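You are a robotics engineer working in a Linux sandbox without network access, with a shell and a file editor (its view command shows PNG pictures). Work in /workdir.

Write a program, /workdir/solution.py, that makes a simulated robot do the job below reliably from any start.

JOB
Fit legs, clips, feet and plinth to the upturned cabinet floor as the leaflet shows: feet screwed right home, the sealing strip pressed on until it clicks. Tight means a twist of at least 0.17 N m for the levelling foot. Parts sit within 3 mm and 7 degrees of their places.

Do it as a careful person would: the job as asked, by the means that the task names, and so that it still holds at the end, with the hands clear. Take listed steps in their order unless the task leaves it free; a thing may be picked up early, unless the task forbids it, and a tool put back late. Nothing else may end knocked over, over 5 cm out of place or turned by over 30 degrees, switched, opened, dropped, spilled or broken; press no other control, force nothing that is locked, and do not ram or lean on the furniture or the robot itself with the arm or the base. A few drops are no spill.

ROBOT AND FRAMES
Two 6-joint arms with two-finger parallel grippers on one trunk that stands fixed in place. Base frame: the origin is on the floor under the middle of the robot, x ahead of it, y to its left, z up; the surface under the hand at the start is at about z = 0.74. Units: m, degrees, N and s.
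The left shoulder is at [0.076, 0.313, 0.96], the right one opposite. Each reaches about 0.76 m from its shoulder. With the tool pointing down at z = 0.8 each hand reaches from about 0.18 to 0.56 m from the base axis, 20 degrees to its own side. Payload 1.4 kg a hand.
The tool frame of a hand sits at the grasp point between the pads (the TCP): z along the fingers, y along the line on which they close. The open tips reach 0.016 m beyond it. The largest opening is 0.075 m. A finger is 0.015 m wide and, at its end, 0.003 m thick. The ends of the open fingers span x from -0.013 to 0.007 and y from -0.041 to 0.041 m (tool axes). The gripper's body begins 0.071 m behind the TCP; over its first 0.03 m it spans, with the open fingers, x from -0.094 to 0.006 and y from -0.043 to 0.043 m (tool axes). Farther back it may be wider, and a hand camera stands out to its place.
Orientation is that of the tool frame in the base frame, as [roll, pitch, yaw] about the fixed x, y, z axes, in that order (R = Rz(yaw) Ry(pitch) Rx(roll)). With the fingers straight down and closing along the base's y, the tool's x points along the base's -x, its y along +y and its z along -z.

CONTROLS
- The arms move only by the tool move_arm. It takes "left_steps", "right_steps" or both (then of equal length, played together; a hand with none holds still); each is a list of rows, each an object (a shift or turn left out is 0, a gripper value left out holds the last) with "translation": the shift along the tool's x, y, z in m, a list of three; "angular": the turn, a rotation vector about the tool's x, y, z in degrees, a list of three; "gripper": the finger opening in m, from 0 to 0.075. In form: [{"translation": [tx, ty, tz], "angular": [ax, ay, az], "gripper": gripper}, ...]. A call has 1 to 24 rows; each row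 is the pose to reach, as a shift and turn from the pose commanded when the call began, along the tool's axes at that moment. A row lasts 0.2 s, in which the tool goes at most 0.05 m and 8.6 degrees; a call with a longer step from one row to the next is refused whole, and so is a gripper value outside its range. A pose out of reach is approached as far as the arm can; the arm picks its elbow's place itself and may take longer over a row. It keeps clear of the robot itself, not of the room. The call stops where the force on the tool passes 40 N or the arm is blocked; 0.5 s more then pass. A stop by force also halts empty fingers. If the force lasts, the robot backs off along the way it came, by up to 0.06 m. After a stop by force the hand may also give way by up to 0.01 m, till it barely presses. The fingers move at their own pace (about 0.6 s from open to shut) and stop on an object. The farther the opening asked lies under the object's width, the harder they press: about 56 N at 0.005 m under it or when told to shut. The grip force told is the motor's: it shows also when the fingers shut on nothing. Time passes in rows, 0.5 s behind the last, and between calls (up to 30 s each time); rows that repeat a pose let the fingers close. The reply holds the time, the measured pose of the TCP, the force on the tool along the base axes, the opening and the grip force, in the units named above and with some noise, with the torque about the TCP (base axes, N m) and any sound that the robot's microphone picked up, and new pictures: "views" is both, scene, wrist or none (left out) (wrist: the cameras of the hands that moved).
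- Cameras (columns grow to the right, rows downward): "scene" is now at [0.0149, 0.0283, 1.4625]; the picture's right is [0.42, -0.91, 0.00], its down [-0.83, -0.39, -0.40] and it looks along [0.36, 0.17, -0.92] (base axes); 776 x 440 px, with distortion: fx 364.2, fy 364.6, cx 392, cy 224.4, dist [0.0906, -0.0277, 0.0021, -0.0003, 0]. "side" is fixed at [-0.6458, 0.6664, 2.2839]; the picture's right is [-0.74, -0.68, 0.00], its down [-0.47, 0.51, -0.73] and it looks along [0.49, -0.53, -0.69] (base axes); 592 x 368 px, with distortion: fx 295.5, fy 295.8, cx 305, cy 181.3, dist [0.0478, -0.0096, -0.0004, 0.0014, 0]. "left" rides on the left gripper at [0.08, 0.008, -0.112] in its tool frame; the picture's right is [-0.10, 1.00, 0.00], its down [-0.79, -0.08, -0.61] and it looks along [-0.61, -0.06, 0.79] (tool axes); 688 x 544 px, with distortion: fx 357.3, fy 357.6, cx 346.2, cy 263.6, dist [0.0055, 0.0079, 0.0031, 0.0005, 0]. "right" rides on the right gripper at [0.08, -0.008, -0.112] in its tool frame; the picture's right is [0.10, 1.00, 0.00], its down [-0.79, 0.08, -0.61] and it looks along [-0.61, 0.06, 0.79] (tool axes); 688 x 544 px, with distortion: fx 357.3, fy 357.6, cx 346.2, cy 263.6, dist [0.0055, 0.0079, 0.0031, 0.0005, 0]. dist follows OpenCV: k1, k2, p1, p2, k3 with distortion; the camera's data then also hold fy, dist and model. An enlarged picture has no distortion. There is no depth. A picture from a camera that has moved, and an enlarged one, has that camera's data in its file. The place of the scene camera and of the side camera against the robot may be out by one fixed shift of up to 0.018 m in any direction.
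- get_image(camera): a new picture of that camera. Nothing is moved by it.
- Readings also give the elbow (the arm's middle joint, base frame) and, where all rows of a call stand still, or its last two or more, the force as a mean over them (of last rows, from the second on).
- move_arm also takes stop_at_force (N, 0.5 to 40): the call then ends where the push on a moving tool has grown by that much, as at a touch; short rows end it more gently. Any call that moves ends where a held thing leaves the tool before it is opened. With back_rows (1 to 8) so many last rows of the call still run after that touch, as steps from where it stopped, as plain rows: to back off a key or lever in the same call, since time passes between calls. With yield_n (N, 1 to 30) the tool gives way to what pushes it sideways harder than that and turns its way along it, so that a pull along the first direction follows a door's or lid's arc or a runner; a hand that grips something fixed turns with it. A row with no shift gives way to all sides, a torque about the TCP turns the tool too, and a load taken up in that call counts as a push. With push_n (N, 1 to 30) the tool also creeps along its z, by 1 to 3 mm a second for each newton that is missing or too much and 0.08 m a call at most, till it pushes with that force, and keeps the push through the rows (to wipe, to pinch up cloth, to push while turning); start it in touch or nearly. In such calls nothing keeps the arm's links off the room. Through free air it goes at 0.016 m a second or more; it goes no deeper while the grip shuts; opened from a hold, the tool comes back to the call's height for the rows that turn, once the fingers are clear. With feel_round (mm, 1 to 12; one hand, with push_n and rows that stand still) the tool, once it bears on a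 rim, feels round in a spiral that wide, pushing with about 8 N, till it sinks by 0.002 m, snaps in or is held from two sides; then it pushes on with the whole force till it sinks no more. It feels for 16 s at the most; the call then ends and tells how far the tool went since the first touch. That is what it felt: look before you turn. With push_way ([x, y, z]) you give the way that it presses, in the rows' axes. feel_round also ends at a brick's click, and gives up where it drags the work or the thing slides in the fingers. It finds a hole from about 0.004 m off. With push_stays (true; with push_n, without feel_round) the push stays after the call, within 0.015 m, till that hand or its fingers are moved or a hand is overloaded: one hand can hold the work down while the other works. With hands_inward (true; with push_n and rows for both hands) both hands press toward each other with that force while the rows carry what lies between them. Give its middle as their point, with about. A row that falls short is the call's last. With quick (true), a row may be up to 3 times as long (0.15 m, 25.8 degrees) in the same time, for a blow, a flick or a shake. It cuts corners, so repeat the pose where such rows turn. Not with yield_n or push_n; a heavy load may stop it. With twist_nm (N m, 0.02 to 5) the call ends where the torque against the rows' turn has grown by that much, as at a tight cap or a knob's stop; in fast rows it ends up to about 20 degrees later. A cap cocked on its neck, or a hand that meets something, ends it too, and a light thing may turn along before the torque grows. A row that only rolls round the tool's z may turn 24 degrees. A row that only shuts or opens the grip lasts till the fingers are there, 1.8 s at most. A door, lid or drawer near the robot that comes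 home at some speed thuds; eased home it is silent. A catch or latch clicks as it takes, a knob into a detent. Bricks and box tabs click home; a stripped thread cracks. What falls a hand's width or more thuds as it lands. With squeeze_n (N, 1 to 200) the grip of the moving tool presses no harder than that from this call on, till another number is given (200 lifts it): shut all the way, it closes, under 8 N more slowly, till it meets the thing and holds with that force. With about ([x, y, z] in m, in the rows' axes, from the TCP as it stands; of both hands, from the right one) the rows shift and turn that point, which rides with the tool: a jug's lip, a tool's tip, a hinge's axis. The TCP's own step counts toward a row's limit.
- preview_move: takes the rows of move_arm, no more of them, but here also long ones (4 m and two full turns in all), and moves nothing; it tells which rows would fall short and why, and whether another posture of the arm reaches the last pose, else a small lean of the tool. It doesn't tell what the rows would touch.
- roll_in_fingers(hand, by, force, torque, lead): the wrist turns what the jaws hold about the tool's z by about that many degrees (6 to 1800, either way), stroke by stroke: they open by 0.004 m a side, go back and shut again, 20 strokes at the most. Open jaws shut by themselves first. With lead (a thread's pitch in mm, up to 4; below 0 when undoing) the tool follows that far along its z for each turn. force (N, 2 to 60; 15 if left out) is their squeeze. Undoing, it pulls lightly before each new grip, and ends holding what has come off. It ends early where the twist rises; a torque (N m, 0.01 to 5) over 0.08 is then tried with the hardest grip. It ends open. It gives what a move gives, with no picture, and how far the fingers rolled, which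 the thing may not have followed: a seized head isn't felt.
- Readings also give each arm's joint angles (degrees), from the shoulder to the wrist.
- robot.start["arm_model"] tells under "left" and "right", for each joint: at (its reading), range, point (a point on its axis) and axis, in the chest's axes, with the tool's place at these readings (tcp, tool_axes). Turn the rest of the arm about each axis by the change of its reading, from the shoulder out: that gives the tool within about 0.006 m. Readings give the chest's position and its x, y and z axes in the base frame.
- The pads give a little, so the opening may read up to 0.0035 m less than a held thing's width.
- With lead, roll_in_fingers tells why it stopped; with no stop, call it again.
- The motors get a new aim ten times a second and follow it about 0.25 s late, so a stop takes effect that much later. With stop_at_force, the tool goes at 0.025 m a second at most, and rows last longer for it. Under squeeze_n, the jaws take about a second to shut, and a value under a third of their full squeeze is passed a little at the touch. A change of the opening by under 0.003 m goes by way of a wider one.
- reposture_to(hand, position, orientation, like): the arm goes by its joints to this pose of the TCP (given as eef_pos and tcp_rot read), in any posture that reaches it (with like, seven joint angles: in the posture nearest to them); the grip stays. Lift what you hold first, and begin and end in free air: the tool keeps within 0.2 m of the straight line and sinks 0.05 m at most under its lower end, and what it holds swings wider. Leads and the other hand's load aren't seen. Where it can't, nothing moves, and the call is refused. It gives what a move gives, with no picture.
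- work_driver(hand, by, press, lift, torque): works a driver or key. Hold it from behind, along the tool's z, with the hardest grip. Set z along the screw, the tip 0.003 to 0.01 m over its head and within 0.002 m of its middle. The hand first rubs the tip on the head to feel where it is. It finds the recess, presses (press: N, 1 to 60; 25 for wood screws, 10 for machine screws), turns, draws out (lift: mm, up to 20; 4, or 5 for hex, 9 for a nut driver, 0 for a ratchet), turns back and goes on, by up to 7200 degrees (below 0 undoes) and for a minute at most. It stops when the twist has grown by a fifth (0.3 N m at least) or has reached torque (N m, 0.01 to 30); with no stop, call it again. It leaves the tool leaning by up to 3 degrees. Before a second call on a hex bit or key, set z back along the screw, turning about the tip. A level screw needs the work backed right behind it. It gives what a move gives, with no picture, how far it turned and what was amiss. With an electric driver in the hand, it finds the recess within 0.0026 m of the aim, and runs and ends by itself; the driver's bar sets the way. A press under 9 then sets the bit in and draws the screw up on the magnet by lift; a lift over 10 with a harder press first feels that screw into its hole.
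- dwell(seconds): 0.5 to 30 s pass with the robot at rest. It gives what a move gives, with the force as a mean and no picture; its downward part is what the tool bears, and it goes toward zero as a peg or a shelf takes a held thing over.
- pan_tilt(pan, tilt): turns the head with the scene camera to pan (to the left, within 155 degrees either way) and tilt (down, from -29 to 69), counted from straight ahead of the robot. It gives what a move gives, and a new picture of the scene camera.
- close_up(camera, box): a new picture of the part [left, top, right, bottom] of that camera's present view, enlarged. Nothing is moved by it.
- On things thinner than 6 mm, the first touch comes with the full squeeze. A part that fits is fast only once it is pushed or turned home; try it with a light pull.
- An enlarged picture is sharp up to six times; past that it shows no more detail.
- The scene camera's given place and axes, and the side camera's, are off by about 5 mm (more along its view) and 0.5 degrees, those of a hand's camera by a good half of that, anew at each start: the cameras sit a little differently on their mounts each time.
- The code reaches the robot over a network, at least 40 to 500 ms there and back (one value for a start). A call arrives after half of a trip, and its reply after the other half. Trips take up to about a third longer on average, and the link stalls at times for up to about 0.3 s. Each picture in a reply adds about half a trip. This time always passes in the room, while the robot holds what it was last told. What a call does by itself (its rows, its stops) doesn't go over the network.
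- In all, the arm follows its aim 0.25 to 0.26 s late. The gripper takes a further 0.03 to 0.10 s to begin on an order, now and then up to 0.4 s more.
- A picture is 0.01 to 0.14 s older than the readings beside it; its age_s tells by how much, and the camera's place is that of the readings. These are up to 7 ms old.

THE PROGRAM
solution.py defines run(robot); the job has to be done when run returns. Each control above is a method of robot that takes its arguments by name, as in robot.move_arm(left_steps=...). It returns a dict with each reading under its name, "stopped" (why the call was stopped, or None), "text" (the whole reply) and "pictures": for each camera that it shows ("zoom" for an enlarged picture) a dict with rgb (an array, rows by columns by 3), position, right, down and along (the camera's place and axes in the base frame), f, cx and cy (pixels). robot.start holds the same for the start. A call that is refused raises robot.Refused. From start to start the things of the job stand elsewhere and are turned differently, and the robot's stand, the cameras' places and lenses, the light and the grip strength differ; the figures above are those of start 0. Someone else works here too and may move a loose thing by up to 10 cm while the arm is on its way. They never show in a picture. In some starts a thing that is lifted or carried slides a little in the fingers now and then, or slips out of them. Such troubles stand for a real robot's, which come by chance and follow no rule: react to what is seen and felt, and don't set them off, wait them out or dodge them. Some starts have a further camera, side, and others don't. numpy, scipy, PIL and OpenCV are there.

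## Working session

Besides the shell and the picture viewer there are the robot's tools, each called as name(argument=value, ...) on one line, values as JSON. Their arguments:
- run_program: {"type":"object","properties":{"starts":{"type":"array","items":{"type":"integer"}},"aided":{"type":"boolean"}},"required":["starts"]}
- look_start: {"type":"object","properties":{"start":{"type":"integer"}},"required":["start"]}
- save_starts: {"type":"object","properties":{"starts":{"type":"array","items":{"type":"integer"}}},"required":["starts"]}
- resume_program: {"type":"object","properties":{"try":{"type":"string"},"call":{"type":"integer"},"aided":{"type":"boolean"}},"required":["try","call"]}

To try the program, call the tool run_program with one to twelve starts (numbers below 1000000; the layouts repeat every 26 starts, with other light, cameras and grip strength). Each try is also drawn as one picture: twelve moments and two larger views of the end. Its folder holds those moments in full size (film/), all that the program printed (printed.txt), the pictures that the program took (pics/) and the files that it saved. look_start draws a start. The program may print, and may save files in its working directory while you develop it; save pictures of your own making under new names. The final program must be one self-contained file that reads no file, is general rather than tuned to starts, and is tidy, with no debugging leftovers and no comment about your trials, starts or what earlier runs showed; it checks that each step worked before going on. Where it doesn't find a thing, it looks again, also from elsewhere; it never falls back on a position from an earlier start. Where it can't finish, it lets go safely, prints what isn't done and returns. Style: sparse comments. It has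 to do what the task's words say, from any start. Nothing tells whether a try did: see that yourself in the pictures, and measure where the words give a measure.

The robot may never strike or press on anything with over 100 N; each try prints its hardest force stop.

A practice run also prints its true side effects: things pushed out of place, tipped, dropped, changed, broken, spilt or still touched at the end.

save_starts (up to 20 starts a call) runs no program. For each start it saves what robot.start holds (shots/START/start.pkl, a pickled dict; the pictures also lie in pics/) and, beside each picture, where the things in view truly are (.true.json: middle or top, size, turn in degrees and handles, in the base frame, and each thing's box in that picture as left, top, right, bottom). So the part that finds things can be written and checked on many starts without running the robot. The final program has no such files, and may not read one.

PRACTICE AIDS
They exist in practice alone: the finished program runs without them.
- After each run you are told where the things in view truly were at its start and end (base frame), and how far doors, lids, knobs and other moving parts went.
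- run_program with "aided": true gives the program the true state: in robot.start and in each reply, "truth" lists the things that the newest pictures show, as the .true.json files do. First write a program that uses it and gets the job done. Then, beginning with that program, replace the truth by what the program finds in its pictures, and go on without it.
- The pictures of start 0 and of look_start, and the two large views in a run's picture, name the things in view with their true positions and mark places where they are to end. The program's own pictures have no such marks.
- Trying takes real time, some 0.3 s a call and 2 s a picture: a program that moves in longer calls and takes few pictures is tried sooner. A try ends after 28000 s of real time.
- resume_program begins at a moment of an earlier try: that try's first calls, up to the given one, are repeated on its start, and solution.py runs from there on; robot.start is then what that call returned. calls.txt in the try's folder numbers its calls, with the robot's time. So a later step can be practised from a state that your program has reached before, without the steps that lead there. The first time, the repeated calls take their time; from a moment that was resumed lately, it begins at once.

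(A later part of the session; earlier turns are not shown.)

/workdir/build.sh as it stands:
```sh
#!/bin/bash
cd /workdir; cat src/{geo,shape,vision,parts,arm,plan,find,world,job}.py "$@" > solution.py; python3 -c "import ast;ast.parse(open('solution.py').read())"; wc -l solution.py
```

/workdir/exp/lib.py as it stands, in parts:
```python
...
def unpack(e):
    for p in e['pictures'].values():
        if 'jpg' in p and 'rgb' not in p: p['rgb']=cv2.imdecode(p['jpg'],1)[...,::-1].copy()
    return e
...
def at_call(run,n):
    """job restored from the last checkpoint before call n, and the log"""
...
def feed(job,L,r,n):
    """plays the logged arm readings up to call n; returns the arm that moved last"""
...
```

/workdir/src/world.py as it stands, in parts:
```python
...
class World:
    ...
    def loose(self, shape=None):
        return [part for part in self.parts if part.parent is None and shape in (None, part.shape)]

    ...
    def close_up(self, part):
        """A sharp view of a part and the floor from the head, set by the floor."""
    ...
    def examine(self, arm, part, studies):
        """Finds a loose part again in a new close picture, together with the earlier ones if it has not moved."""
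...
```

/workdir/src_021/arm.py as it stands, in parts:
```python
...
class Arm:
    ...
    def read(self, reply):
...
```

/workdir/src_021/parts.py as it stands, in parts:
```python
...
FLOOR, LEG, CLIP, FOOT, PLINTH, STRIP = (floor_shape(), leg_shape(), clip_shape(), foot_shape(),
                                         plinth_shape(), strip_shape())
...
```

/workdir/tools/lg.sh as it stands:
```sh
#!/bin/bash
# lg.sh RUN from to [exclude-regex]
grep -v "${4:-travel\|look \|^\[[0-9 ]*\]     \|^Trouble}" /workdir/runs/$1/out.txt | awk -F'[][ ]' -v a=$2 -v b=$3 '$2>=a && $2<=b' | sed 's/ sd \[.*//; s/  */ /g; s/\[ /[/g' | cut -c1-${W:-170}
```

```bash
cd /workdir; cat exp/harness.py exp/dev.py; cat exp/lib.py
```

```text
import os
# ======== dev hooks
class DEV: robot = None; n = 0; shots = True; t0 = time.process_time(); truth = []
TRUE_NAMES = {LEG: 'cabinet leg', CLIP: 'plinth clip', FOOT: 'levelling foot', PLINTH: 'plinth', STRIP: 'sealing strip', FLOOR: 'cabinet floor'}
def LOG(*a):
    r = DEV.robot
    print('[%d %.0f]' % (r.n, r.last.get('t', 0)) if r is not None else '', *a, flush=True)
def SHOT(view, traced, tag):
    if DEV.robot is None or not DEV.shots: return
    DEV.n += 1; cv2.imwrite('d%03d_c%d_%s.jpg' % (DEV.n, DEV.robot.n, tag), draw(view, list(traced or []) + list(getattr(view, 'traced', [])))[..., ::-1], [cv2.IMWRITE_JPEG_QUALITY, 85])
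def HEARD(arm): return [l for l in arm.reply['text'].split('\n') if not l.startswith(('t:', 'left', 'right', 'chest', 'head', 'truth'))and len(l) < 200] or ''
def TRUTH(part):
    r = DEV.robot
    if r is None: return ''
    T = [t for t in r.truth if t['name'] == TRUE_NAMES[part.shape]]
    if not T: return 'truth: none'
    t = min(T, key=lambda t: np.linalg.norm(np.array(t['centre']) - part.middle))
    f = r.floor; w = DEV.world.floor
    d = np.array(t['centre']) - part.middle if f is None else apply(w.pose @ inv(truth_pose(f, FLOOR)), t['centre']) - part.middle
    return 'truth: d %s tilt %.0f/%.0f' % ((d * 1e3).round(0), t['tilt'], angle(part.pose[:3, 2], UP))
def REPORT(world):
    LOG('REPORT cpu %.0f' % (time.process_time() - DEV.t0), 'extent', world.extent.ravel(), 'missing', {NAME[s]: world.missing(s) for s in COUNT if world.missing(s)})
    for p in world.loose(): LOG('   ', NAME[p.shape], p.middle, TRUTH(p))
def DEBUG(*a): pass
def KNOWN(robot): return dict(robot=robot, LEG=LEG, CLIP=CLIP, FOOT=FOOT, PLINTH=PLINTH, STRIP=STRIP, FLOOR=FLOOR, HAND=HAND, SLAB=SLAB, LEAFLET_STAND=LEAFLET_STAND)
CLASSES = ('Frame', 'Arm', 'Shape', 'World', 'Slot', 'Job', 'Planner', 'View', 'Grasps')
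def CHECKPOINT(job):
    r = DEV.robot
    if r is None or not DEV.shots: return
    known = {id(v): k for k, v in KNOWN(r).items()}
    for a in job.world.arms.values(): a.reply = {**a.reply, 'pictures': {}}
    for w in [job.world.whole] + [a.lens for a in job.world.arms.values()]: w.rgb = w.smooth = w.tones = None
    with open('cp%04d.pkl' % r.n, 'wb') as f:
        P = pickle.Pickler(f)
        P.persistent_id = lambda o: known.get(id(o)) or (('class', o.__name__) if isinstance(o, type) and o.__name__ in CLASSES else None)
        P.dump(job)
def restore(robot, path):
    U = pickle.Unpickler(open(path, 'rb')); K = {**KNOWN(robot), 'grasps': None}
    U.persistent_load = lambda k: globals()[k[1]] if isinstance(k, tuple) else K[k]
    job = U.load(); A = job.world.arms
    if not hasattr(A['left'], 'partner'):
        A['left'].partner, A['right'].partner = A['right'], A['left']; A['left'].mishaps = A['right'].mishaps = 0
        job.world.spread_table(job.world.extent); job.world.slab.shape = SLAB
        for s in job.slots:
            n = Slot(job.world, s.shape, s.seat); s.stages, s.step, s.way_in, s.free_turn, s.clicked = n.stages, n.step, n.way_in, FREE_TURN, False
    return job
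def ONTROUBLE(job):
    e = sys.exc_info()[1]; tb = traceback.extract_tb(e.__traceback__)
    LOG('TROUBLE', e, '<-', ' '.join('%s:%d' % (f.name, f.lineno) for f in tb[1:]))
PATIENCE = 4
def run(robot):
    import contextlib, resource, json
    robot = DEV.robot = Logged(robot)
    with open('out.txt', 'w') as f, contextlib.redirect_stdout(f):
        try:
            if robot.start['t'] > 1:
                path = open('/workdir/resume.txt').read().strip(); job = restore(robot, path); robot.n = int(path[-8:-4])
            else: job = Job(robot)
            DEV.world = job.world; job.run()
        except Exception: traceback.print_exc(file=f)
        LOG('END cpu %.0f mem %d' % (time.process_time() - DEV.t0, resource.getrusage(0).ru_maxrss // 1024))
    L = open('out.txt').read().split('\n')
    print('\n'.join([l.split('<-')[0][:90] for l in L if 'TROUBLE' in l][:6] + L[-3:]))
class Enough(Exception): pass
def ONLY(shapes):
    def advance(s):
        for sl in s.slots: sl.done = sl.shape not in shapes
        _advance(s)
    def insert(s, arm, slot, same):
        s.world.travel(arm, slot.pose @ at(*slot.way_in[0]) @ at(z=20) @ same @ inv(arm.load.local), views='wrist'); s.world.check_load(arm, True)
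        LOG('READY', TRUTH(arm.load)); raise Enough()
    _advance = Job.advance; Job.advance = advance; Job.insert = insert
if os.path.exists('/workdir/only.txt') and os.getcwd().startswith('/workdir/runs'): ONLY([PLINTH])

# ======== dev harness (not part of the final program)
import pickle, time, os, sys, traceback
np.set_printoptions(precision=2, suppress=True, linewidth=170)
class Logged:
    def __init__(s, robot):
        s._r = robot; s.Refused = robot.Refused; s.start = robot.start; s.n = 0; s.last = robot.start; s.truth = []; s.floor = None
        s.f = open('log.pkl', 'wb'); s._save('start', {}, robot.start)
    def _save(s, name, kw, r):
        e = dict(r) if isinstance(r, dict) else {'refused': str(r)}
        e['pictures'] = {c: {**{k: v for k, v in p.items() if k != 'rgb'}, 'jpg': cv2.imencode('.png', p['rgb'][..., ::-1], [cv2.IMWRITE_PNG_COMPRESSION, 1])[1]} for c, p in e.get('pictures', {}).items()}
        e['call'], e['kw'] = name, kw
        pickle.dump(e, s.f); s.f.flush()
    def __getattr__(s, name):
        fn = getattr(s._r, name)
        def call(**kw):
            s.n += 1
            try: r = fn(**kw)
            except s.Refused as err:
                s._save(name, kw, err); raise
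            s._save(name, kw, r)
            if 't' in r: s.last = r
            if r.get('truth') and r.get('pictures'):
                s.truth = r['truth'] + [t for t in s.truth if not any(u['name'] == t['name'] and np.linalg.norm(np.subtract(u['centre'], t['centre'])) < 0.02 for u in r['truth'])]
                s.floor = next((t for t in r['truth'] if t['name'] == 'cabinet floor'), s.floor)
            return r
        return call
def truth_pose(t, shape):
    R = rz(t['yaw']); return pose(R, np.array(t['centre']) - R @ shape.middle)
def down(p, yaw=0, tilt=0):
    return pose(rz(yaw) @ ry(180 - tilt), p)
def draw(view, traced, scale=1, gamma=0.7):
    im = (255 * (view.rgb / 255.) ** gamma).astype(np.uint8)
    im = cv2.resize(im, None, fx=scale, fy=scale, interpolation=cv2.INTER_CUBIC)
    for e in traced:
        if e.view is not view: continue
        ok = (e.trust > 0.15) & (abs(e.misses()) < 1.3)
        for p, o, s in zip(e.pixels(), ok, e.strong):
            q = ((p + 0.5) * scale - 0.5) * 16
            cv2.circle(im, (int(q[0]), int(q[1])), 18, ((0, 255, 0) if s else (0, 200, 255)) if o else ((255, 0, 0) if s else (255, 0, 255)), -1, cv2.LINE_AA, 4)
    return im
def tw(A, B):
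    t = twist(A, B); return np.r_[np.degrees(t[:3]), t[3:] * 1e3]
import os,sys
os.environ['OMP_NUM_THREADS']=os.environ['OPENBLAS_NUM_THREADS']='1'
for f in ['src/geo.py','src/shape.py','src/vision.py','src/parts.py','src/arm.py','src/plan.py','src/find.py','src/world.py','src/job.py','exp/dev.py','exp/harness.py']:
    if os.path.exists('/workdir/'+f): exec(compile(open('/workdir/'+f).read(),'/workdir/'+f,'exec'))
import pickle,time,glob,json
def load(run,pics=True):
    f=open(f'/workdir/runs/{run}/log.pkl','rb'); L=[]
    while True:
        try: e=pickle.load(f)
        except (EOFError,pickle.UnpicklingError): break
        L+=e if isinstance(e,list) else [e]
    if pics:
        for e in L: unpack(e)
    return L
def unpack(e):
    for p in e['pictures'].values():
        if 'jpg' in p and 'rgb' not in p: p['rgb']=cv2.imdecode(p['jpg'],1)[...,::-1].copy()
    return e
def tile(ims,cols,name='a',w=None):
    if w: ims=[cv2.resize(i,(w,int(i.shape[0]*w/i.shape[1])),interpolation=cv2.INTER_AREA) for i in ims]
    h=max(i.shape[0] for i in ims); w=max(i.shape[1] for i in ims)
    S=np.zeros((h*((len(ims)+cols-1)//cols),w*cols,3),np.uint8)
    for k,i in enumerate(ims): S[(k//cols)*h:(k//cols)*h+i.shape[0],(k%cols)*w:(k%cols)*w+i.shape[1]]=i
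    cv2.imwrite('/workdir/out/'+name+'.png',S[...,::-1])
def at_call(run,n):
    """job restored from the last checkpoint before call n, and the log"""
    L=load(run,False); cps=[p for p in sorted(glob.glob(f'/workdir/runs/{run}/cp*.pkl')) if int(p[-8:-4])<=n]
    class R: pass
    r=R(); r.n=int(cps[-1][-8:-4]); r.last=L[r.n]; r.truth=[]; r.floor=None; r.Refused=KeyError
    job=restore(r,cps[-1]); DEV.robot=r; DEV.shots=False; DEV.world=job.world
    for h,a in job.world.arms.items():
        if not hasattr(a,'lens'): a.lens=View(unpack(L[0])['pictures'][h],a.camera)
    return job,L,r
def feed(job,L,r,n):
    """plays the logged arm readings up to call n; returns the arm that moved last"""
    arm=None
    while r.n<n:
        r.n+=1; e=L[r.n]
        if 't' in e: r.last=e
        if e.get('truth') and e['pictures']: r.truth=e['truth']; r.floor=next((t for t in e['truth'] if t['name']=='cabinet floor'),r.floor)
        for h,a in job.world.arms.items():
            if h+'_steps' in e['kw']:
                st=e['kw'][h+'_steps'][-1]; a.sent=inverse(h,twisted(chain(h,a.sent)[0],np.r_[np.radians(st['angular']),st['translation']]))[0]; a.goal=a.sent
                a.read(unpack(e) if r.n==n else {**e,'pictures':{}}); arm=a
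                if e['stopped']: a.sent=a.goal=a.g
            if e['call']=='reposture_to' and e['kw']['hand']==h: a.sent=a.goal=inverse(h,pose(Rotation.from_euler('xyz',e['kw']['orientation'],degrees=True).as_matrix(),e['kw']['position']))[0]
    return arm
```

```bash
cd /workdir; rm -rf src_023; cp -r src src_023; ./build.sh exp/dev.py exp/harness.py; for s in 5 15 25 2; do echo == $s; SKIP=1 timeout 250 python3 exp/dry.py 020_start$s q 2>&1 | tail -8; done
```

```text
2696 solution.py
== 5
[0 0] FETCH plinth [0.41 0.75 0.75] left cost inf
[13 22] DELIVER plinth left [('insert', inf), ('set_down', inf), ('hand_over', 17.9)]
[40 73] FETCH sealing strip [ 0.44 -0.22  0.76] right cost 16.7
All parts are fitted.
020_start5 calls 98 sim 164 cpu 13
== 15
[0 0] FETCH plinth [0.4  0.61 0.75] left cost inf
[13 23] DELIVER plinth left [('insert', inf), ('set_down', inf), ('hand_over', 33.6)]
[25 51] DELIVER plinth right [('insert', inf), ('set_down', 18.5), ('hand_over', inf)]
[58 108] FETCH sealing strip [ 0.41 -0.4   0.74] right cost 27.8
[70 130] DELIVER sealing strip right [('insert', inf), ('set_down', inf), ('hand_over', 22.5)]
[82 158] DELIVER sealing strip left [('insert', 12.4)]
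All parts are fitted.
020_start15 calls 129 sim 229 cpu 8
== 25
[0 0] FETCH plinth [0.5  0.78 0.76] left cost inf
[13 22] DELIVER plinth left [('insert', inf), ('set_down', inf), ('hand_over', 33.7)]
[25 49] DELIVER plinth right [('insert', inf), ('set_down', 13.8), ('hand_over', 43.0)]
All parts are fitted.
020_start25 calls 114 sim 191 cpu 5
== 2
[0 0] FETCH plinth [0.43 0.79 0.76] left cost 35.5
[11 16] DELIVER plinth left [('insert', inf), ('set_down', inf), ('hand_over', 29.5)]
[23 42] DELIVER plinth right [('insert', inf), ('set_down', 13.0), ('hand_over', 39.9)]
All parts are fitted.
020_start2 calls 110 sim 173 cpu 15
```

```bash
cd /workdir; cat src/arm.py
```

```text
# ---------------------------------------------------------------- the arms

SIDE = {'left': -1.0, 'right': 1.0}
LOW = np.radians([-140, -88, 14, -88, -88, -118])
HIGH = np.radians([140, 118, 175, 88, 88, 118])
UPPER, FORE, BEND, WRIST = 0.264, 0.25224, math.radians(13.76), 0.074
TOOL = np.array([0.0439, 0.0, 0.166])
OPEN = 0.075
SLACK = np.radians([0.04, 0.15, 0.12, 0.45, 0.35, 0.55])
STIFFNESS = np.array([350, 350, 450, 33, 33, 33])

# What an arm's readings may be out by: the lean and place of its base, each joint's zero, its give
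# under weight and its play, the camera's seat, and a remainder that changes as the arm moves.
LEAN, PLACE, ZERO, GIVE, PLAY, SEAT, REST = (slice(*s) for s in (
    (0, 2), (2, 5), (5, 11), (11, 17), (17, 23), (23, 29), (29, 35)))
ERRORS, DOUBT = np.zeros(35), np.zeros(35)
ERRORS[GIVE], ERRORS[PLAY] = np.radians([0, 0.03, 0.05, 0.5, 0.4, 0.1]), math.radians(-0.06)
DOUBT[LEAN], DOUBT[PLACE], DOUBT[ZERO] = math.radians(0.8), 0.012, np.radians([1.2, 1, 1, 2.2, 2, 2])
DOUBT[GIVE], DOUBT[PLAY] = np.radians([0.01, 0.04, 0.08, 0.35, 0.3, 0.2]), math.radians(0.05)
DOUBT[SEAT], DOUBT[REST] = np.diag(spreads(0.3, (1.6, 1.6, 3.2))) ** 0.5, np.diag(spreads(0.12, 0.5)) ** 0.5


def root(hand):
    return np.array([0.06, -0.3 * SIDE[hand], 0.96])


def chain(hand, g):
    """The tool's pose, and the axis and a point of each joint, for one or many sets of joint angles."""
    turn, lift, elbow, wrist, yaw, roll = np.moveaxis(np.asarray(g)[..., None], -2, 0)
    out = np.concatenate([np.cos(turn), np.sin(turn), 0 * turn], -1)
    across = np.concatenate([-np.sin(turn), np.cos(turn), 0 * turn], -1)
    links = [np.sin(t) * out + np.cos(t) * UP for t in (lift, lift + elbow - BEND, lift + elbow + wrist)]
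    points = [root(hand) + 0 * out]
    for link in (0.02 * out, UPPER * links[0], FORE * links[1], WRIST * links[2], 0 * out):
        points.append(points[-1] + link)
    x = np.cross(across, links[2])
    y, z = np.cos(yaw) * across + np.sin(yaw) * links[2], np.cos(yaw) * links[2] - np.sin(yaw) * across
    T = np.zeros(out.shape[:-1] + (4, 4))
    T[..., :3, :3] = np.stack([np.cos(roll) * x + np.sin(roll) * y, np.cos(roll) * y - np.sin(roll) * x, z], -1)
    T[..., :3, 3], T[..., 3, 3] = points[5] + T[..., :3, :3] @ TOOL, 1
    return T, np.stack([UP + 0 * out, across, across, across, x, z], -2), np.stack(points, -2)


def inverse(hand, T):
    """Joint angles for one or many tool poses, and how many degrees they keep from their limits."""
    R = T[..., :3, :3]
    w = T[..., :3, 3] - R @ TOOL - root(hand)
    turn = np.arctan2(w[..., 1], w[..., 0])
    c, s = np.cos(turn)[..., None], np.sin(turn)[..., None]
    out, across = R[..., 0, :] * c + R[..., 1, :] * s, R[..., 1, :] * c - R[..., 0, :] * s
    pitch = np.arctan2(out[..., 2], R[..., 2, 2]) % (2 * math.pi)
    pitch = np.where(pitch > 5.3, pitch - 2 * math.pi, pitch)
    r, h = np.hypot(w[..., 0], w[..., 1]) - 0.02 - WRIST * np.sin(pitch), w[..., 2] - WRIST * np.cos(pitch)
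    cosine = (r * r + h * h - UPPER ** 2 - FORE ** 2) / (2 * UPPER * FORE)
    bend = np.arccos(np.clip(cosine, -1, 1))
    lift = np.arctan2(r, h) - np.arctan2(FORE * np.sin(bend), UPPER + FORE * np.cos(bend))
    g = np.stack([turn, lift, bend + BEND, pitch - lift - bend - BEND,
                  -np.arcsin(np.clip(across[..., 2], -1, 1)), np.arctan2(across[..., 0], across[..., 1])], -1)
    room = np.degrees(np.minimum(g - LOW, HIGH - g))
    room[..., 2] = np.minimum(room[..., 2], 200 * (1 - cosine) - 4)
    room[..., 0] = np.minimum(room[..., 0], 500 * (np.hypot(w[..., 0], w[..., 1]) - 0.09))
    return g, room.min(-1)


def jacobian(axes, points, p):
    """Turn and shift at point p for each joint, in the base's axes."""
    return np.concatenate([axes, np.cross(axes, p - points)], 1).T


def weight_torques(hand, g):
    T, axes, points = chain(hand, g)
    masses = [(1.3, points[1:3].mean(0)), (1.0, points[2:4].mean(0)), (0.5, points[3:5].mean(0)),
              (0.9, points[5] + T[:3, :3] @ [0.005, 0, 0.05])]
    return sum(-9.8 * mass * jacobian(axes, points, p)[5] * (np.arange(6) <= i + 1 + (i == 3))
               for i, (mass, p) in enumerate(masses))


def read_pose(reply, hand):
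    turn = Rotation.from_euler('xyz', reply[hand + '_tcp_rot'], degrees=True)
    return pose(turn.as_matrix(), reply[hand + '_eef_pos'])


class Trouble(Exception):
    """A step did not go as it should."""


class Stopped(Trouble):
    """The robot ended a move early."""


class Arm:
    """One arm. Poses are true ones: its pictures teach it what its readings are out by."""

    def __init__(self, robot, hand):
        self.robot, self.hand = robot, hand
        self.errors, self.spread = ERRORS.copy(), np.diag(DOUBT ** 2)
        self.mount = inv(read_pose(robot.start, hand)) @ camera_pose(robot.start['pictures'][hand])
        self.camera = Frame(np.eye(4))
        self.tool = Frame(inv(self.mount), self.camera, HAND)
        self.lens = View(robot.start['pictures'][hand], self.camera)
        self.fingers = [Frame(np.eye(4), self.tool, finger_shape(side)) for side in (-1, 1)]
        self.links = [Frame(np.eye(4), None, block_shape(ROBOT, ((-half, half), (-half, half), (-back, length))))
                      for half, back, length in ((55, 70, 310), (48, 45, 285), (45, 35, 110))]
        self.bodies = [self.tool] + self.fingers + self.links
        self.load, self.grasp, self.mishaps, self.exit, self.heard, self.partner = None, None, 0, [], '', None
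        self.way, self.lead, self.trim, self.adrift = np.zeros(6), np.zeros(6), np.zeros(6), True
        self.g = self.goal = self.sent = self.seen_at = inverse(hand, read_pose(robot.start, hand))[0]
        self.read(robot.start)

    def read(self, reply):
        g = inverse(self.hand, read_pose(reply, self.hand))[0]
        lag, moved = self.sent - g, g - self.g
        self.way = np.where(abs(moved) > 0.003, np.sign(np.where(abs(lag) > 0.002, lag, moved)), self.way)
        self.g, self.reply, self.picture = g, reply, reply.get('pictures', {}).get(self.hand)
        self.width, self.grip_force = reply[self.hand + '_width'], reply[self.hand + '_grasp_force']
        self.force, self.moment = (np.array(reply[self.hand + key]) for key in ('_ft_force', '_moment'))
        self.place_hand()

    def place_hand(self):
        mount = twisted(self.mount, self.errors[SEAT])
        self.camera.local, self.tool.local = self.truly(self.g, self.way) @ mount, inv(mount)
        for side, finger in zip((-1, 1), self.fingers):
            finger.local = at(0, side * self.width / 2 / MM)
        _, axes, points = chain(self.hand, self.g + self.errors[ZERO])
        for link, a, b in zip(self.links, points[1:], points[2:]):
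            link.local = self.base @ pose(np.stack([np.cross(axes[1], unit(b - a)), axes[1], unit(b - a)], 1), a)

    @property
    def pose(self):
        return self.tool.pose

    @property
    def base(self):
        return pose(rot([*self.errors[LEAN], 0]), root(self.hand) + self.errors[PLACE]) @ pose(None, -root(self.hand))

    def is_near(self, T):
        distance, turn = gap(self.pose, T)
        return distance < 0.022 and turn < 20

    def excess(self, g, way):
        return self.errors[ZERO] + self.errors[GIVE] * weight_torques(self.hand, g) + self.errors[PLAY] * way

    def truly(self, g, way=0):
        return twisted(self.base @ chain(self.hand, g + self.excess(g, way))[0], self.errors[REST])

    def roughly(self, T):
        """Joint readings for many true poses, and their room, leaving out the small errors."""
        g, room = inverse(self.hand, inv(self.base) @ T)
        g = g - self.errors[ZERO]
        return g, np.minimum(room, np.degrees(np.minimum(g - LOW, HIGH - g).min(-1)))

    def bones(self, T):
        """Points along the arm from the elbow to the wrist, with the tool at T."""
        points = apply(self.base, chain(self.hand, self.solve(T))[2])
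        return np.vstack([np.linspace(points[2], points[3], 6), points[4]])

    def solve(self, T, way=0):
        true = inverse(self.hand, inv(self.base) @ T @ inv(twisted(np.eye(4), self.errors[REST])))[0]
        return true - self.excess(true - self.errors[ZERO], way)

    def sensitivity(self):
        """How the camera's pose, in its own axes, goes with the errors."""
        C = inv(self.base) @ self.camera.pose
        _, axes, points = chain(self.hand, self.g + self.excess(self.g, self.way))
        own = np.kron(np.eye(2), C[:3, :3].T)
        joints = own @ jacobian(axes, points, C[:3, 3])
        T = inv(self.base) @ self.pose
        return np.hstack([own @ jacobian(np.eye(3)[:2], root(self.hand), C[:3, 3]), own[:, 3:], joints,
                          joints * weight_torques(self.hand, self.g), joints * self.way, np.eye(6),
                          own @ jacobian(T[:3, :3].T, T[:3, 3], C[:3, 3]), own[:, 3:] @ T[:3, :3]])

    def expect_camera(self):
        kept = math.exp(-0.03 - np.linalg.norm(self.g - self.seen_at) / 0.5)
        self.errors[REST] *= kept
        self.spread[REST] *= kept
        self.spread[:, REST] *= kept
        self.spread[REST, REST] += np.diag((1 - kept ** 2) * DOUBT[REST] ** 2)
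        self.seen_at = self.g
        self.place_hand()
        J = self.sensitivity()
        self.camera.expect(J @ self.spread @ J.T)
        self.gain = self.spread @ J.T @ self.camera.weight

    def learn(self):
        """Takes the camera's fitted pose into the errors."""
        fitted, gain, before = self.camera.local, self.gain, self.camera.weight
        news = np.linalg.inv(self.camera.spread) - before
        news = news @ np.linalg.inv(np.eye(6) + spreads(0.06, 0.2) @ news)
        self.spread = self.spread - gain @ (np.linalg.inv(before) - np.linalg.inv(before + news)) @ gain.T
        self.spread = (self.spread + self.spread.T) / 2
        for _ in range(3):
            self.place_hand()
            self.errors = self.errors + gain @ twist(self.camera.local, fitted)
        self.place_hand()

    def send(self, aims, grip=None, pace=1.0, **options):
        """Moves through the joint aims, at a share of the full pace."""
        rows, last = [], self.sent
        for aim in np.clip(aims, LOW - 0.015, HIGH + 0.015):
            count = 1
            while True:
                steps = last + np.arange(count + 1)[:, None] / count * (aim - last)
                poses = chain(self.hand, steps)[0]
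                load = max(max(d / 0.047, a / 8.2) for d, a in map(gap, poses, poses[1:]))
                load = max(load, abs(steps[1] - last).max() / 0.19) / pace
                if load <= 1:
                    break
                count = max(count + 1, int(count * load))
            rows += zip(steps[1:], poses[1:])
            last = aim
        while rows:
            start = chain(self.hand, self.sent)[0]
            steps = []
            for g, T in rows[:24]:
                step = twist(start, T)
                if np.linalg.norm(step[:3]) > 2.6:
                    break
                steps.append({'translation': step[3:].tolist(), 'angular': np.degrees(step[:3]).tolist()})
                if grip is not None:
                    steps[-1]['gripper'] = float(np.clip(grip, 0, OPEN))
                self.sent = g
            rows = rows[len(steps):]
            asked = {key: value for key, value in options.items() if key != 'views' or not rows}
            self.read(self.robot.move_arm(**{self.hand + '_steps': steps}, **asked))
            self.heard += self.reply['text'].lower()
            short = 'out of reach' in self.reply['text'] or gap(*chain(self.hand, [self.g, self.sent])[0])[0] > 0.035
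            if self.reply['stopped'] or short:
                self.partner.read(self.reply)
                for arm in (self, self.partner):
                    arm.sent, arm.goal, arm.trim, arm.adrift = arm.g, arm.g, np.zeros(6), True
                raise Stopped(f"the {self.hand} arm stopped: {self.reply['stopped'] or 'out of reach'}")
            if self.load is not None and self.width < 0.006:
                raise Trouble(f'the {NAME[self.load.shape]} slipped out of the hand')

    def anchor(self):
        """Makes the robot's commanded pose a known one again. Needs free air."""
        T = chain(self.hand, self.g)[0]
        angles = Rotation.from_matrix(T[:3, :3]).as_euler('xyz', degrees=True)
        try:
            reply = self.robot.reposture_to(hand=self.hand, position=T[:3, 3].tolist(), orientation=angles.tolist(),
                                            like=self.reply[self.hand + '_joint angles'])
        except self.robot.Refused:
            return
        self.sent = self.goal = self.g
        self.trim, self.adrift = np.zeros(6), False
        self.read(reply)

    def aims(self, goals):
        """Joint aims for these joint goals, led by what the joints' friction holds back."""
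        aims, turned = [], self.goal
        for g in goals:
            moving = abs(g - turned) > 0.0026
            self.lead = np.where(moving, np.sign(g - turned), self.lead)
            turned = np.where(moving | (self.lead * (g - turned) > 0), g, turned)
            aims.append(g + self.lead * (SLACK - self.errors[PLAY]) + self.trim)
        self.goal = turned
        return aims

    def follow(self, poses, grip=None, rest=1, **options):
        aims = self.aims([self.solve(T) for T in poses])
        self.send(aims + aims[-1:] * rest, grip, **options)

    def line(self, T, step=0.012, **options):
        start = self.truly(self.goal)
        distance, turn = gap(start, T)
        count = int(max(distance / step, turn / (step * 250))) + 1
        self.follow([blend(start, T, (i + 1) / count) for i in range(count)], **options)

    def correct(self, T, point, share=0.75):
        """Trims the three big joints by the miss of a point of the tool. Returns the miss."""
        spot = apply(self.pose, point)
        miss = apply(T, point) - spot
        J = jacobian(*chain(self.hand, self.g)[1:], spot)[3:, :3]
        self.trim[:3] = np.clip(self.trim[:3] + share * np.linalg.solve(J.T @ J + 0.001 * np.eye(3), J.T @ miss),
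                                -0.02, 0.02)
        return miss

    def steer(self, poses, point=(0, 0, 0)):
        """Creeps through poses in free air, so that the joints keep their way while it trims. Returns the last miss."""
        for T in poses:
            self.line(T, 0.006)
            miss = self.correct(T, point)
        return miss

    def press(self, T, force, point=(0, 0, 0), **options):
        """Holds the pose while a point of the tool pushes with this force on what stops it."""
        aim = self.aims([self.solve(T)])[0]
        give = jacobian(*chain(self.hand, aim)[1:], apply(T, point))[3:].T @ force / STIFFNESS
        self.send([aim + give * share for share in (0.3, 0.6, 0.85, 1, 1)], **options)

    def grip(self, width, **options):
        self.send([self.sent] * 2, width, **options)

    def settle(self, T, point=(0, 0, 0), within=0.0006):
        """Works a point of the tool to its place in free air."""
        for _ in range(4):
            miss = apply(T, point) - apply(self.pose, point)
            if np.linalg.norm(miss * [1, 1, 0.5]) < within:
                break
            self.correct(T, point)
            self.follow([T])

    def hold(self, part, grasp):
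        part.parent, part.local, self.load, self.grasp = self.tool, inv(grasp), part, grasp
        part.expect(spreads((1.5, 4, 1.5), (2.5, 1, 2.5), part.local) + spreads((0.01, 0.01, 10 * (part.shape is LEG) + 0.01), 0.01))

    def withdraw(self, **options):
        """Leaves the place where it worked by the way noted for that."""
        while self.exit:
            self.line(self.exit.pop(), 0.008, **({} if self.exit else options))
        if self.adrift:
            self.anchor()
```

```bash
cd /workdir; tools/lg.sh 023_start2 25 60 | cut -c1-200 | head -50; tools/lg.sh 023_start6 30 60 | cut -c1-200 | head -40
```

```text
[29 97] at [0.09 -0.39 -0.11 -3.03 0.3 -4.46] [-0.3 0.4 -0.1]
[30 98] shut 0.0 of 29.2 42.4 [-1.2 -2. 1.3]
[30 98] TROUBLE the fingers did not shut on the plinth as they should <- advance:2651 advance:2165 fetch:2201 take:2215 shut:2230
[39 106] overview ['0.87 199', '0.95 85', '0.78 109'] [0.41 0.27 0.74] -90.13437962612838
[39 106] REPORT cpu 40 extent [0.17 -0.35 0.99 0.89] missing {}
[39 106] FETCH plinth [0.43 0.79 0.75] left cost 40.7 truth: d [1. 4. -1.] tilt 90/91
[40 115] examine plinth q 1.87 ev 0.90 moved [-2.07 1.01 -2. ] 0 deg truth: d [4. 3. 1.] tilt 90/91
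[41 122] examine plinth q 1.54 ev 0.89 moved [1.25 2.25 -0.98] 3 deg truth: d [3. -2. 2.] tilt 90/88
[41 122] plan left cost 39.8 grasp [105. 21.4 44.87] w 29/47 tilt in part 114 world 26 take 5.0
[42 132] examine plinth q 1.00 ev -1.00 moved [3.2 -3.43 4.77] 2 deg truth: d [-1. 1. -3.] tilt 90/91
[42 132] TROUBLE the plinth is not where it was <- advance:2651 advance:2165 fetch:2199 examine:1897
[50 137] overview ['0.90 199', '0.90 86', '0.79 109'] [0.41 0.27 0.74] -90.15249346098452
[50 137] REPORT cpu 56 extent [0.17 -0.35 0.99 0.89] missing {}
[50 137] FETCH plinth [0.43 0.8 0.75] left cost 51.2 truth: d [-0. -0. 0.] tilt 90/90
[51 148] examine plinth q 1.84 ev 0.86 moved [-2.81 -0.81 2.36] 1 deg truth: d [2. 1. -2.] tilt 90/90
[52 154] examine plinth q 1.59 ev 0.92 moved [3.14 0.15 -2.07] 0 deg truth: d [-1. 0. -0.] tilt 90/90
[52 154] plan left cost 48.1 grasp [105. 20.97 19.66] w 29/35 tilt in part 112 world 23 take 10.8
[53 163] examine plinth q 1.56 ev 0.84 moved [-0.5 -0.22 -0.06] 1 deg truth: d [-0. 1. 0.] tilt 90/89
[58 170] at [-0.05 0.24 0.17 1.09 -0.42 -0.55] [1.1 0. 0.4]
[59 172] shut 28.5 of 29.2 55.2 [-1.8 -3.5 -0.3]
[30 94] close up 0.94 198 [-0.04 0. 0.03 0.23 -0.87 2.1 ]
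[30 94] refit plinth 0.83 172 score 90 [0.23 1.46 2.65 -0.44 -1.97 4.6 ]
[30 94] DELIVER plinth left [('insert', inf), ('set_down', inf), ('hand_over', 29.6)]
[33 104] close up 1.00 187 [-0.04 -0.01 0.03 0.31 -0.89 2.07]
[33 104] refit plinth 0.76 174 score 58 [-0.51 0.7 1.78 1.53 -3.83 4.95]
[33 104] refit plinth 0.75 175 score 65 [-0.36 0.56 2.01 1.5 -3.37 5.16]
[33 104] refit plinth 0.25 170 score -79 [-2.16 1.01 -0.22 -1.68 -5.19 -1.19]
[33 104] refit plinth 0.45 73 score 16 [-0.14 -0.37 1.12 0.4 10.74 -1.27]
[33 104] refit plinth 0.44 73 score 16 [0.24 -0.37 -1.11 0.19 10.68 1.59]
[33 104] refit plinth 0.74 174 score 57 [-1.16 -0.79 -0.8 2.46 9.2 -2.3 ]
[33 104] refit plinth 0.42 174 score -36 [-4.52 -0.78 -0.01 2.05 14.61 -1.97]
[33 104] refit plinth 0.09 207 score -204 [-7.84 0.22 3.87 4.52 -5.98 16.21]
[34 108] refit plinth 0.88 16 score 28 [0.9 0.21 0.64 0.96 1.55 0.79]
[38 114] reach [-0.06 0.26 0.1 1.24 -0.76 1. ] [-1.2 -0.6 -2.3]
[39 115] shut 15.8 of 16.0 57.8 [-0.2 -0.5 0.1]
[45 126] close up 1.00 193 [-0.04 -0. 0.04 0.21 -0.9 2.07]
[45 126] refit plinth 0.26 129 score -58 [-0.42 -2.18 -0.16 6.69 -0.5 2.34]
[45 126] refit plinth 0.41 129 score -25 [0.3 -0.9 0.04 3.63 0.96 0.71]
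[45 126] refit plinth 0.32 134 score -38 [-0.42 -0.71 -0.07 -1.46 0.47 -0.58]
[45 126] refit plinth 0.28 68 score -56 [5.07 -7.42 -3.03 12.56 10.33 -4.2 ]
[45 126] refit plinth 0.32 69 score -30 [-5.21 -3.76 4.35 0.08 1.87 -0.21]
[45 126] refit plinth 0.42 132 score 3 [-0.25 -0.64 0.1 9.11 0.12 11.71]
[45 126] refit plinth 0.15 131 score -84 [-0.1 15.41 0.12 -28.83 0.38 9.43]
[45 126] refit plinth 0.08 134 score -110 [3.64 27. 1.71 -56.49 7.91 18.16]
[45 126] TROUBLE the plinth is not seen in the hand <- advance:2651 advance:2159 deliver:2284 hand_over:2332 check_load:1875
[53 134] overview ['0.91 202', '0.88 121', '0.88 89'] [0.45 0.25 0.74] -88.86542166947306
[53 134] REPORT cpu 34 extent [0.21 -0.39 1.03 0.84] missing {}
[53 134] DELIVER plinth right [('insert', inf), ('set_down', 24.0), ('hand_over', 30.2)]
[55 140] close up 0.93 202 [-0.02 -0.01 0.05 -0.12 -1.34 2.53]
[55 140] refit plinth 0.76 152 score 62 [0.98 -1.41 -0.11 1.13 2.01 -6.65]
[60 149] FETCH plinth [0.44 -0.13 0.8 ] left cost 10.1 truth: d [2. -1. 0.] tilt 0/0
```

```bash
cd /workdir; cat > /tmp/t_ex.py <<'E'
exec(open('/workdir/exp/lib.py').read())
job,L,r=at_call('023_start2',42)
print(r.n)
w=job.world
part=w.loose(PLINTH)[0]
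st=[]
for n in (40,41,42):
    arm=feed(job,L,r,n)
    try: w.examine(arm,part,st)
    except Trouble as e: print('T',e)
job,L,r=at_call('023_start6',45)
print(r.n)
w=job.world
L[45]=unpack(L[45])
r.close_up=lambda **k: L[45]
part=[p for p in w.parts if p.shape is PLINTH][0]
arm=feed(job,L,r,44)
print([ (e['call'], list(e['pictures'])) for e in L[38:46]])
print(w.close_up(part))
E
python3 /tmp/t_ex.py
```

```text
39
[40 115] look left sup 1.00 26 floor 0.00 0 cam [-0.22 -0.06  0.12 -0.24  1.47  0.18] floor [0. 0. 0.]
[40 115] look left sup 1.00 26 floor 0.00 0 cam [-0.28 -0.1   0.13  0.22  2.12 -0.4 ] floor [0. 0. 0.]
[40 115] look left sup 1.00 26 floor 0.00 0 cam [-0.29 -0.1   0.14  0.22  2.17 -0.45] floor [0. 0. 0.]
[40 115] examine plinth q 1.87 ev 0.90 moved [-2.08  1.   -1.99] 0 deg truth: d [4. 3. 1.] tilt 90/91
[41 122] look left sup 0.96 49 floor 0.60 5 cam [ 0.07  0.17 -0.12 -0.5  -0.65  0.3 ] floor [0.03 2.67 0.68]
[41 122] examine plinth q 1.53 ev 0.89 moved [ 1.25  2.26 -1.02] 3 deg truth: d [ 3. -2.  2.] tilt 90/88
[42 132] look left sup 0.00 0 floor 0.00 0 cam [0. 0. 0. 0. 0. 0.] floor [0. 0. 0.]
[42 132] look left sup 0.00 0 floor 0.00 0 cam [0. 0. 0. 0. 0. 0.] floor [0. 0. 0.]
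[42 132] look left sup 0.00 0 floor 0.00 0 cam [0. 0. 0. 0. 0. 0.] floor [0. 0. 0.]
[42 132] examine plinth q 0.97 ev -1.00 moved [ 3.5  -2.82  3.9 ] 2 deg truth: d [-1.  1. -2.] tilt 90/90
30
[('move_arm', []), ('move_arm', []), ('move_arm', []), ('move_arm', []), ('move_arm', []), ('move_arm', []), ('move_arm', ['right']), ('close_up', ['zoom'])]
[44 126] close up 1.00 193 [-0.04 -0.01  0.02  0.22 -0.94  2.1 ]
[<__main__.View object at 0x7fa3e0ab4550>]
```

```bash
cd /workdir; rm only.txt; ./build.sh exp/dev.py exp/harness.py
```

```text
2696 solution.py
```

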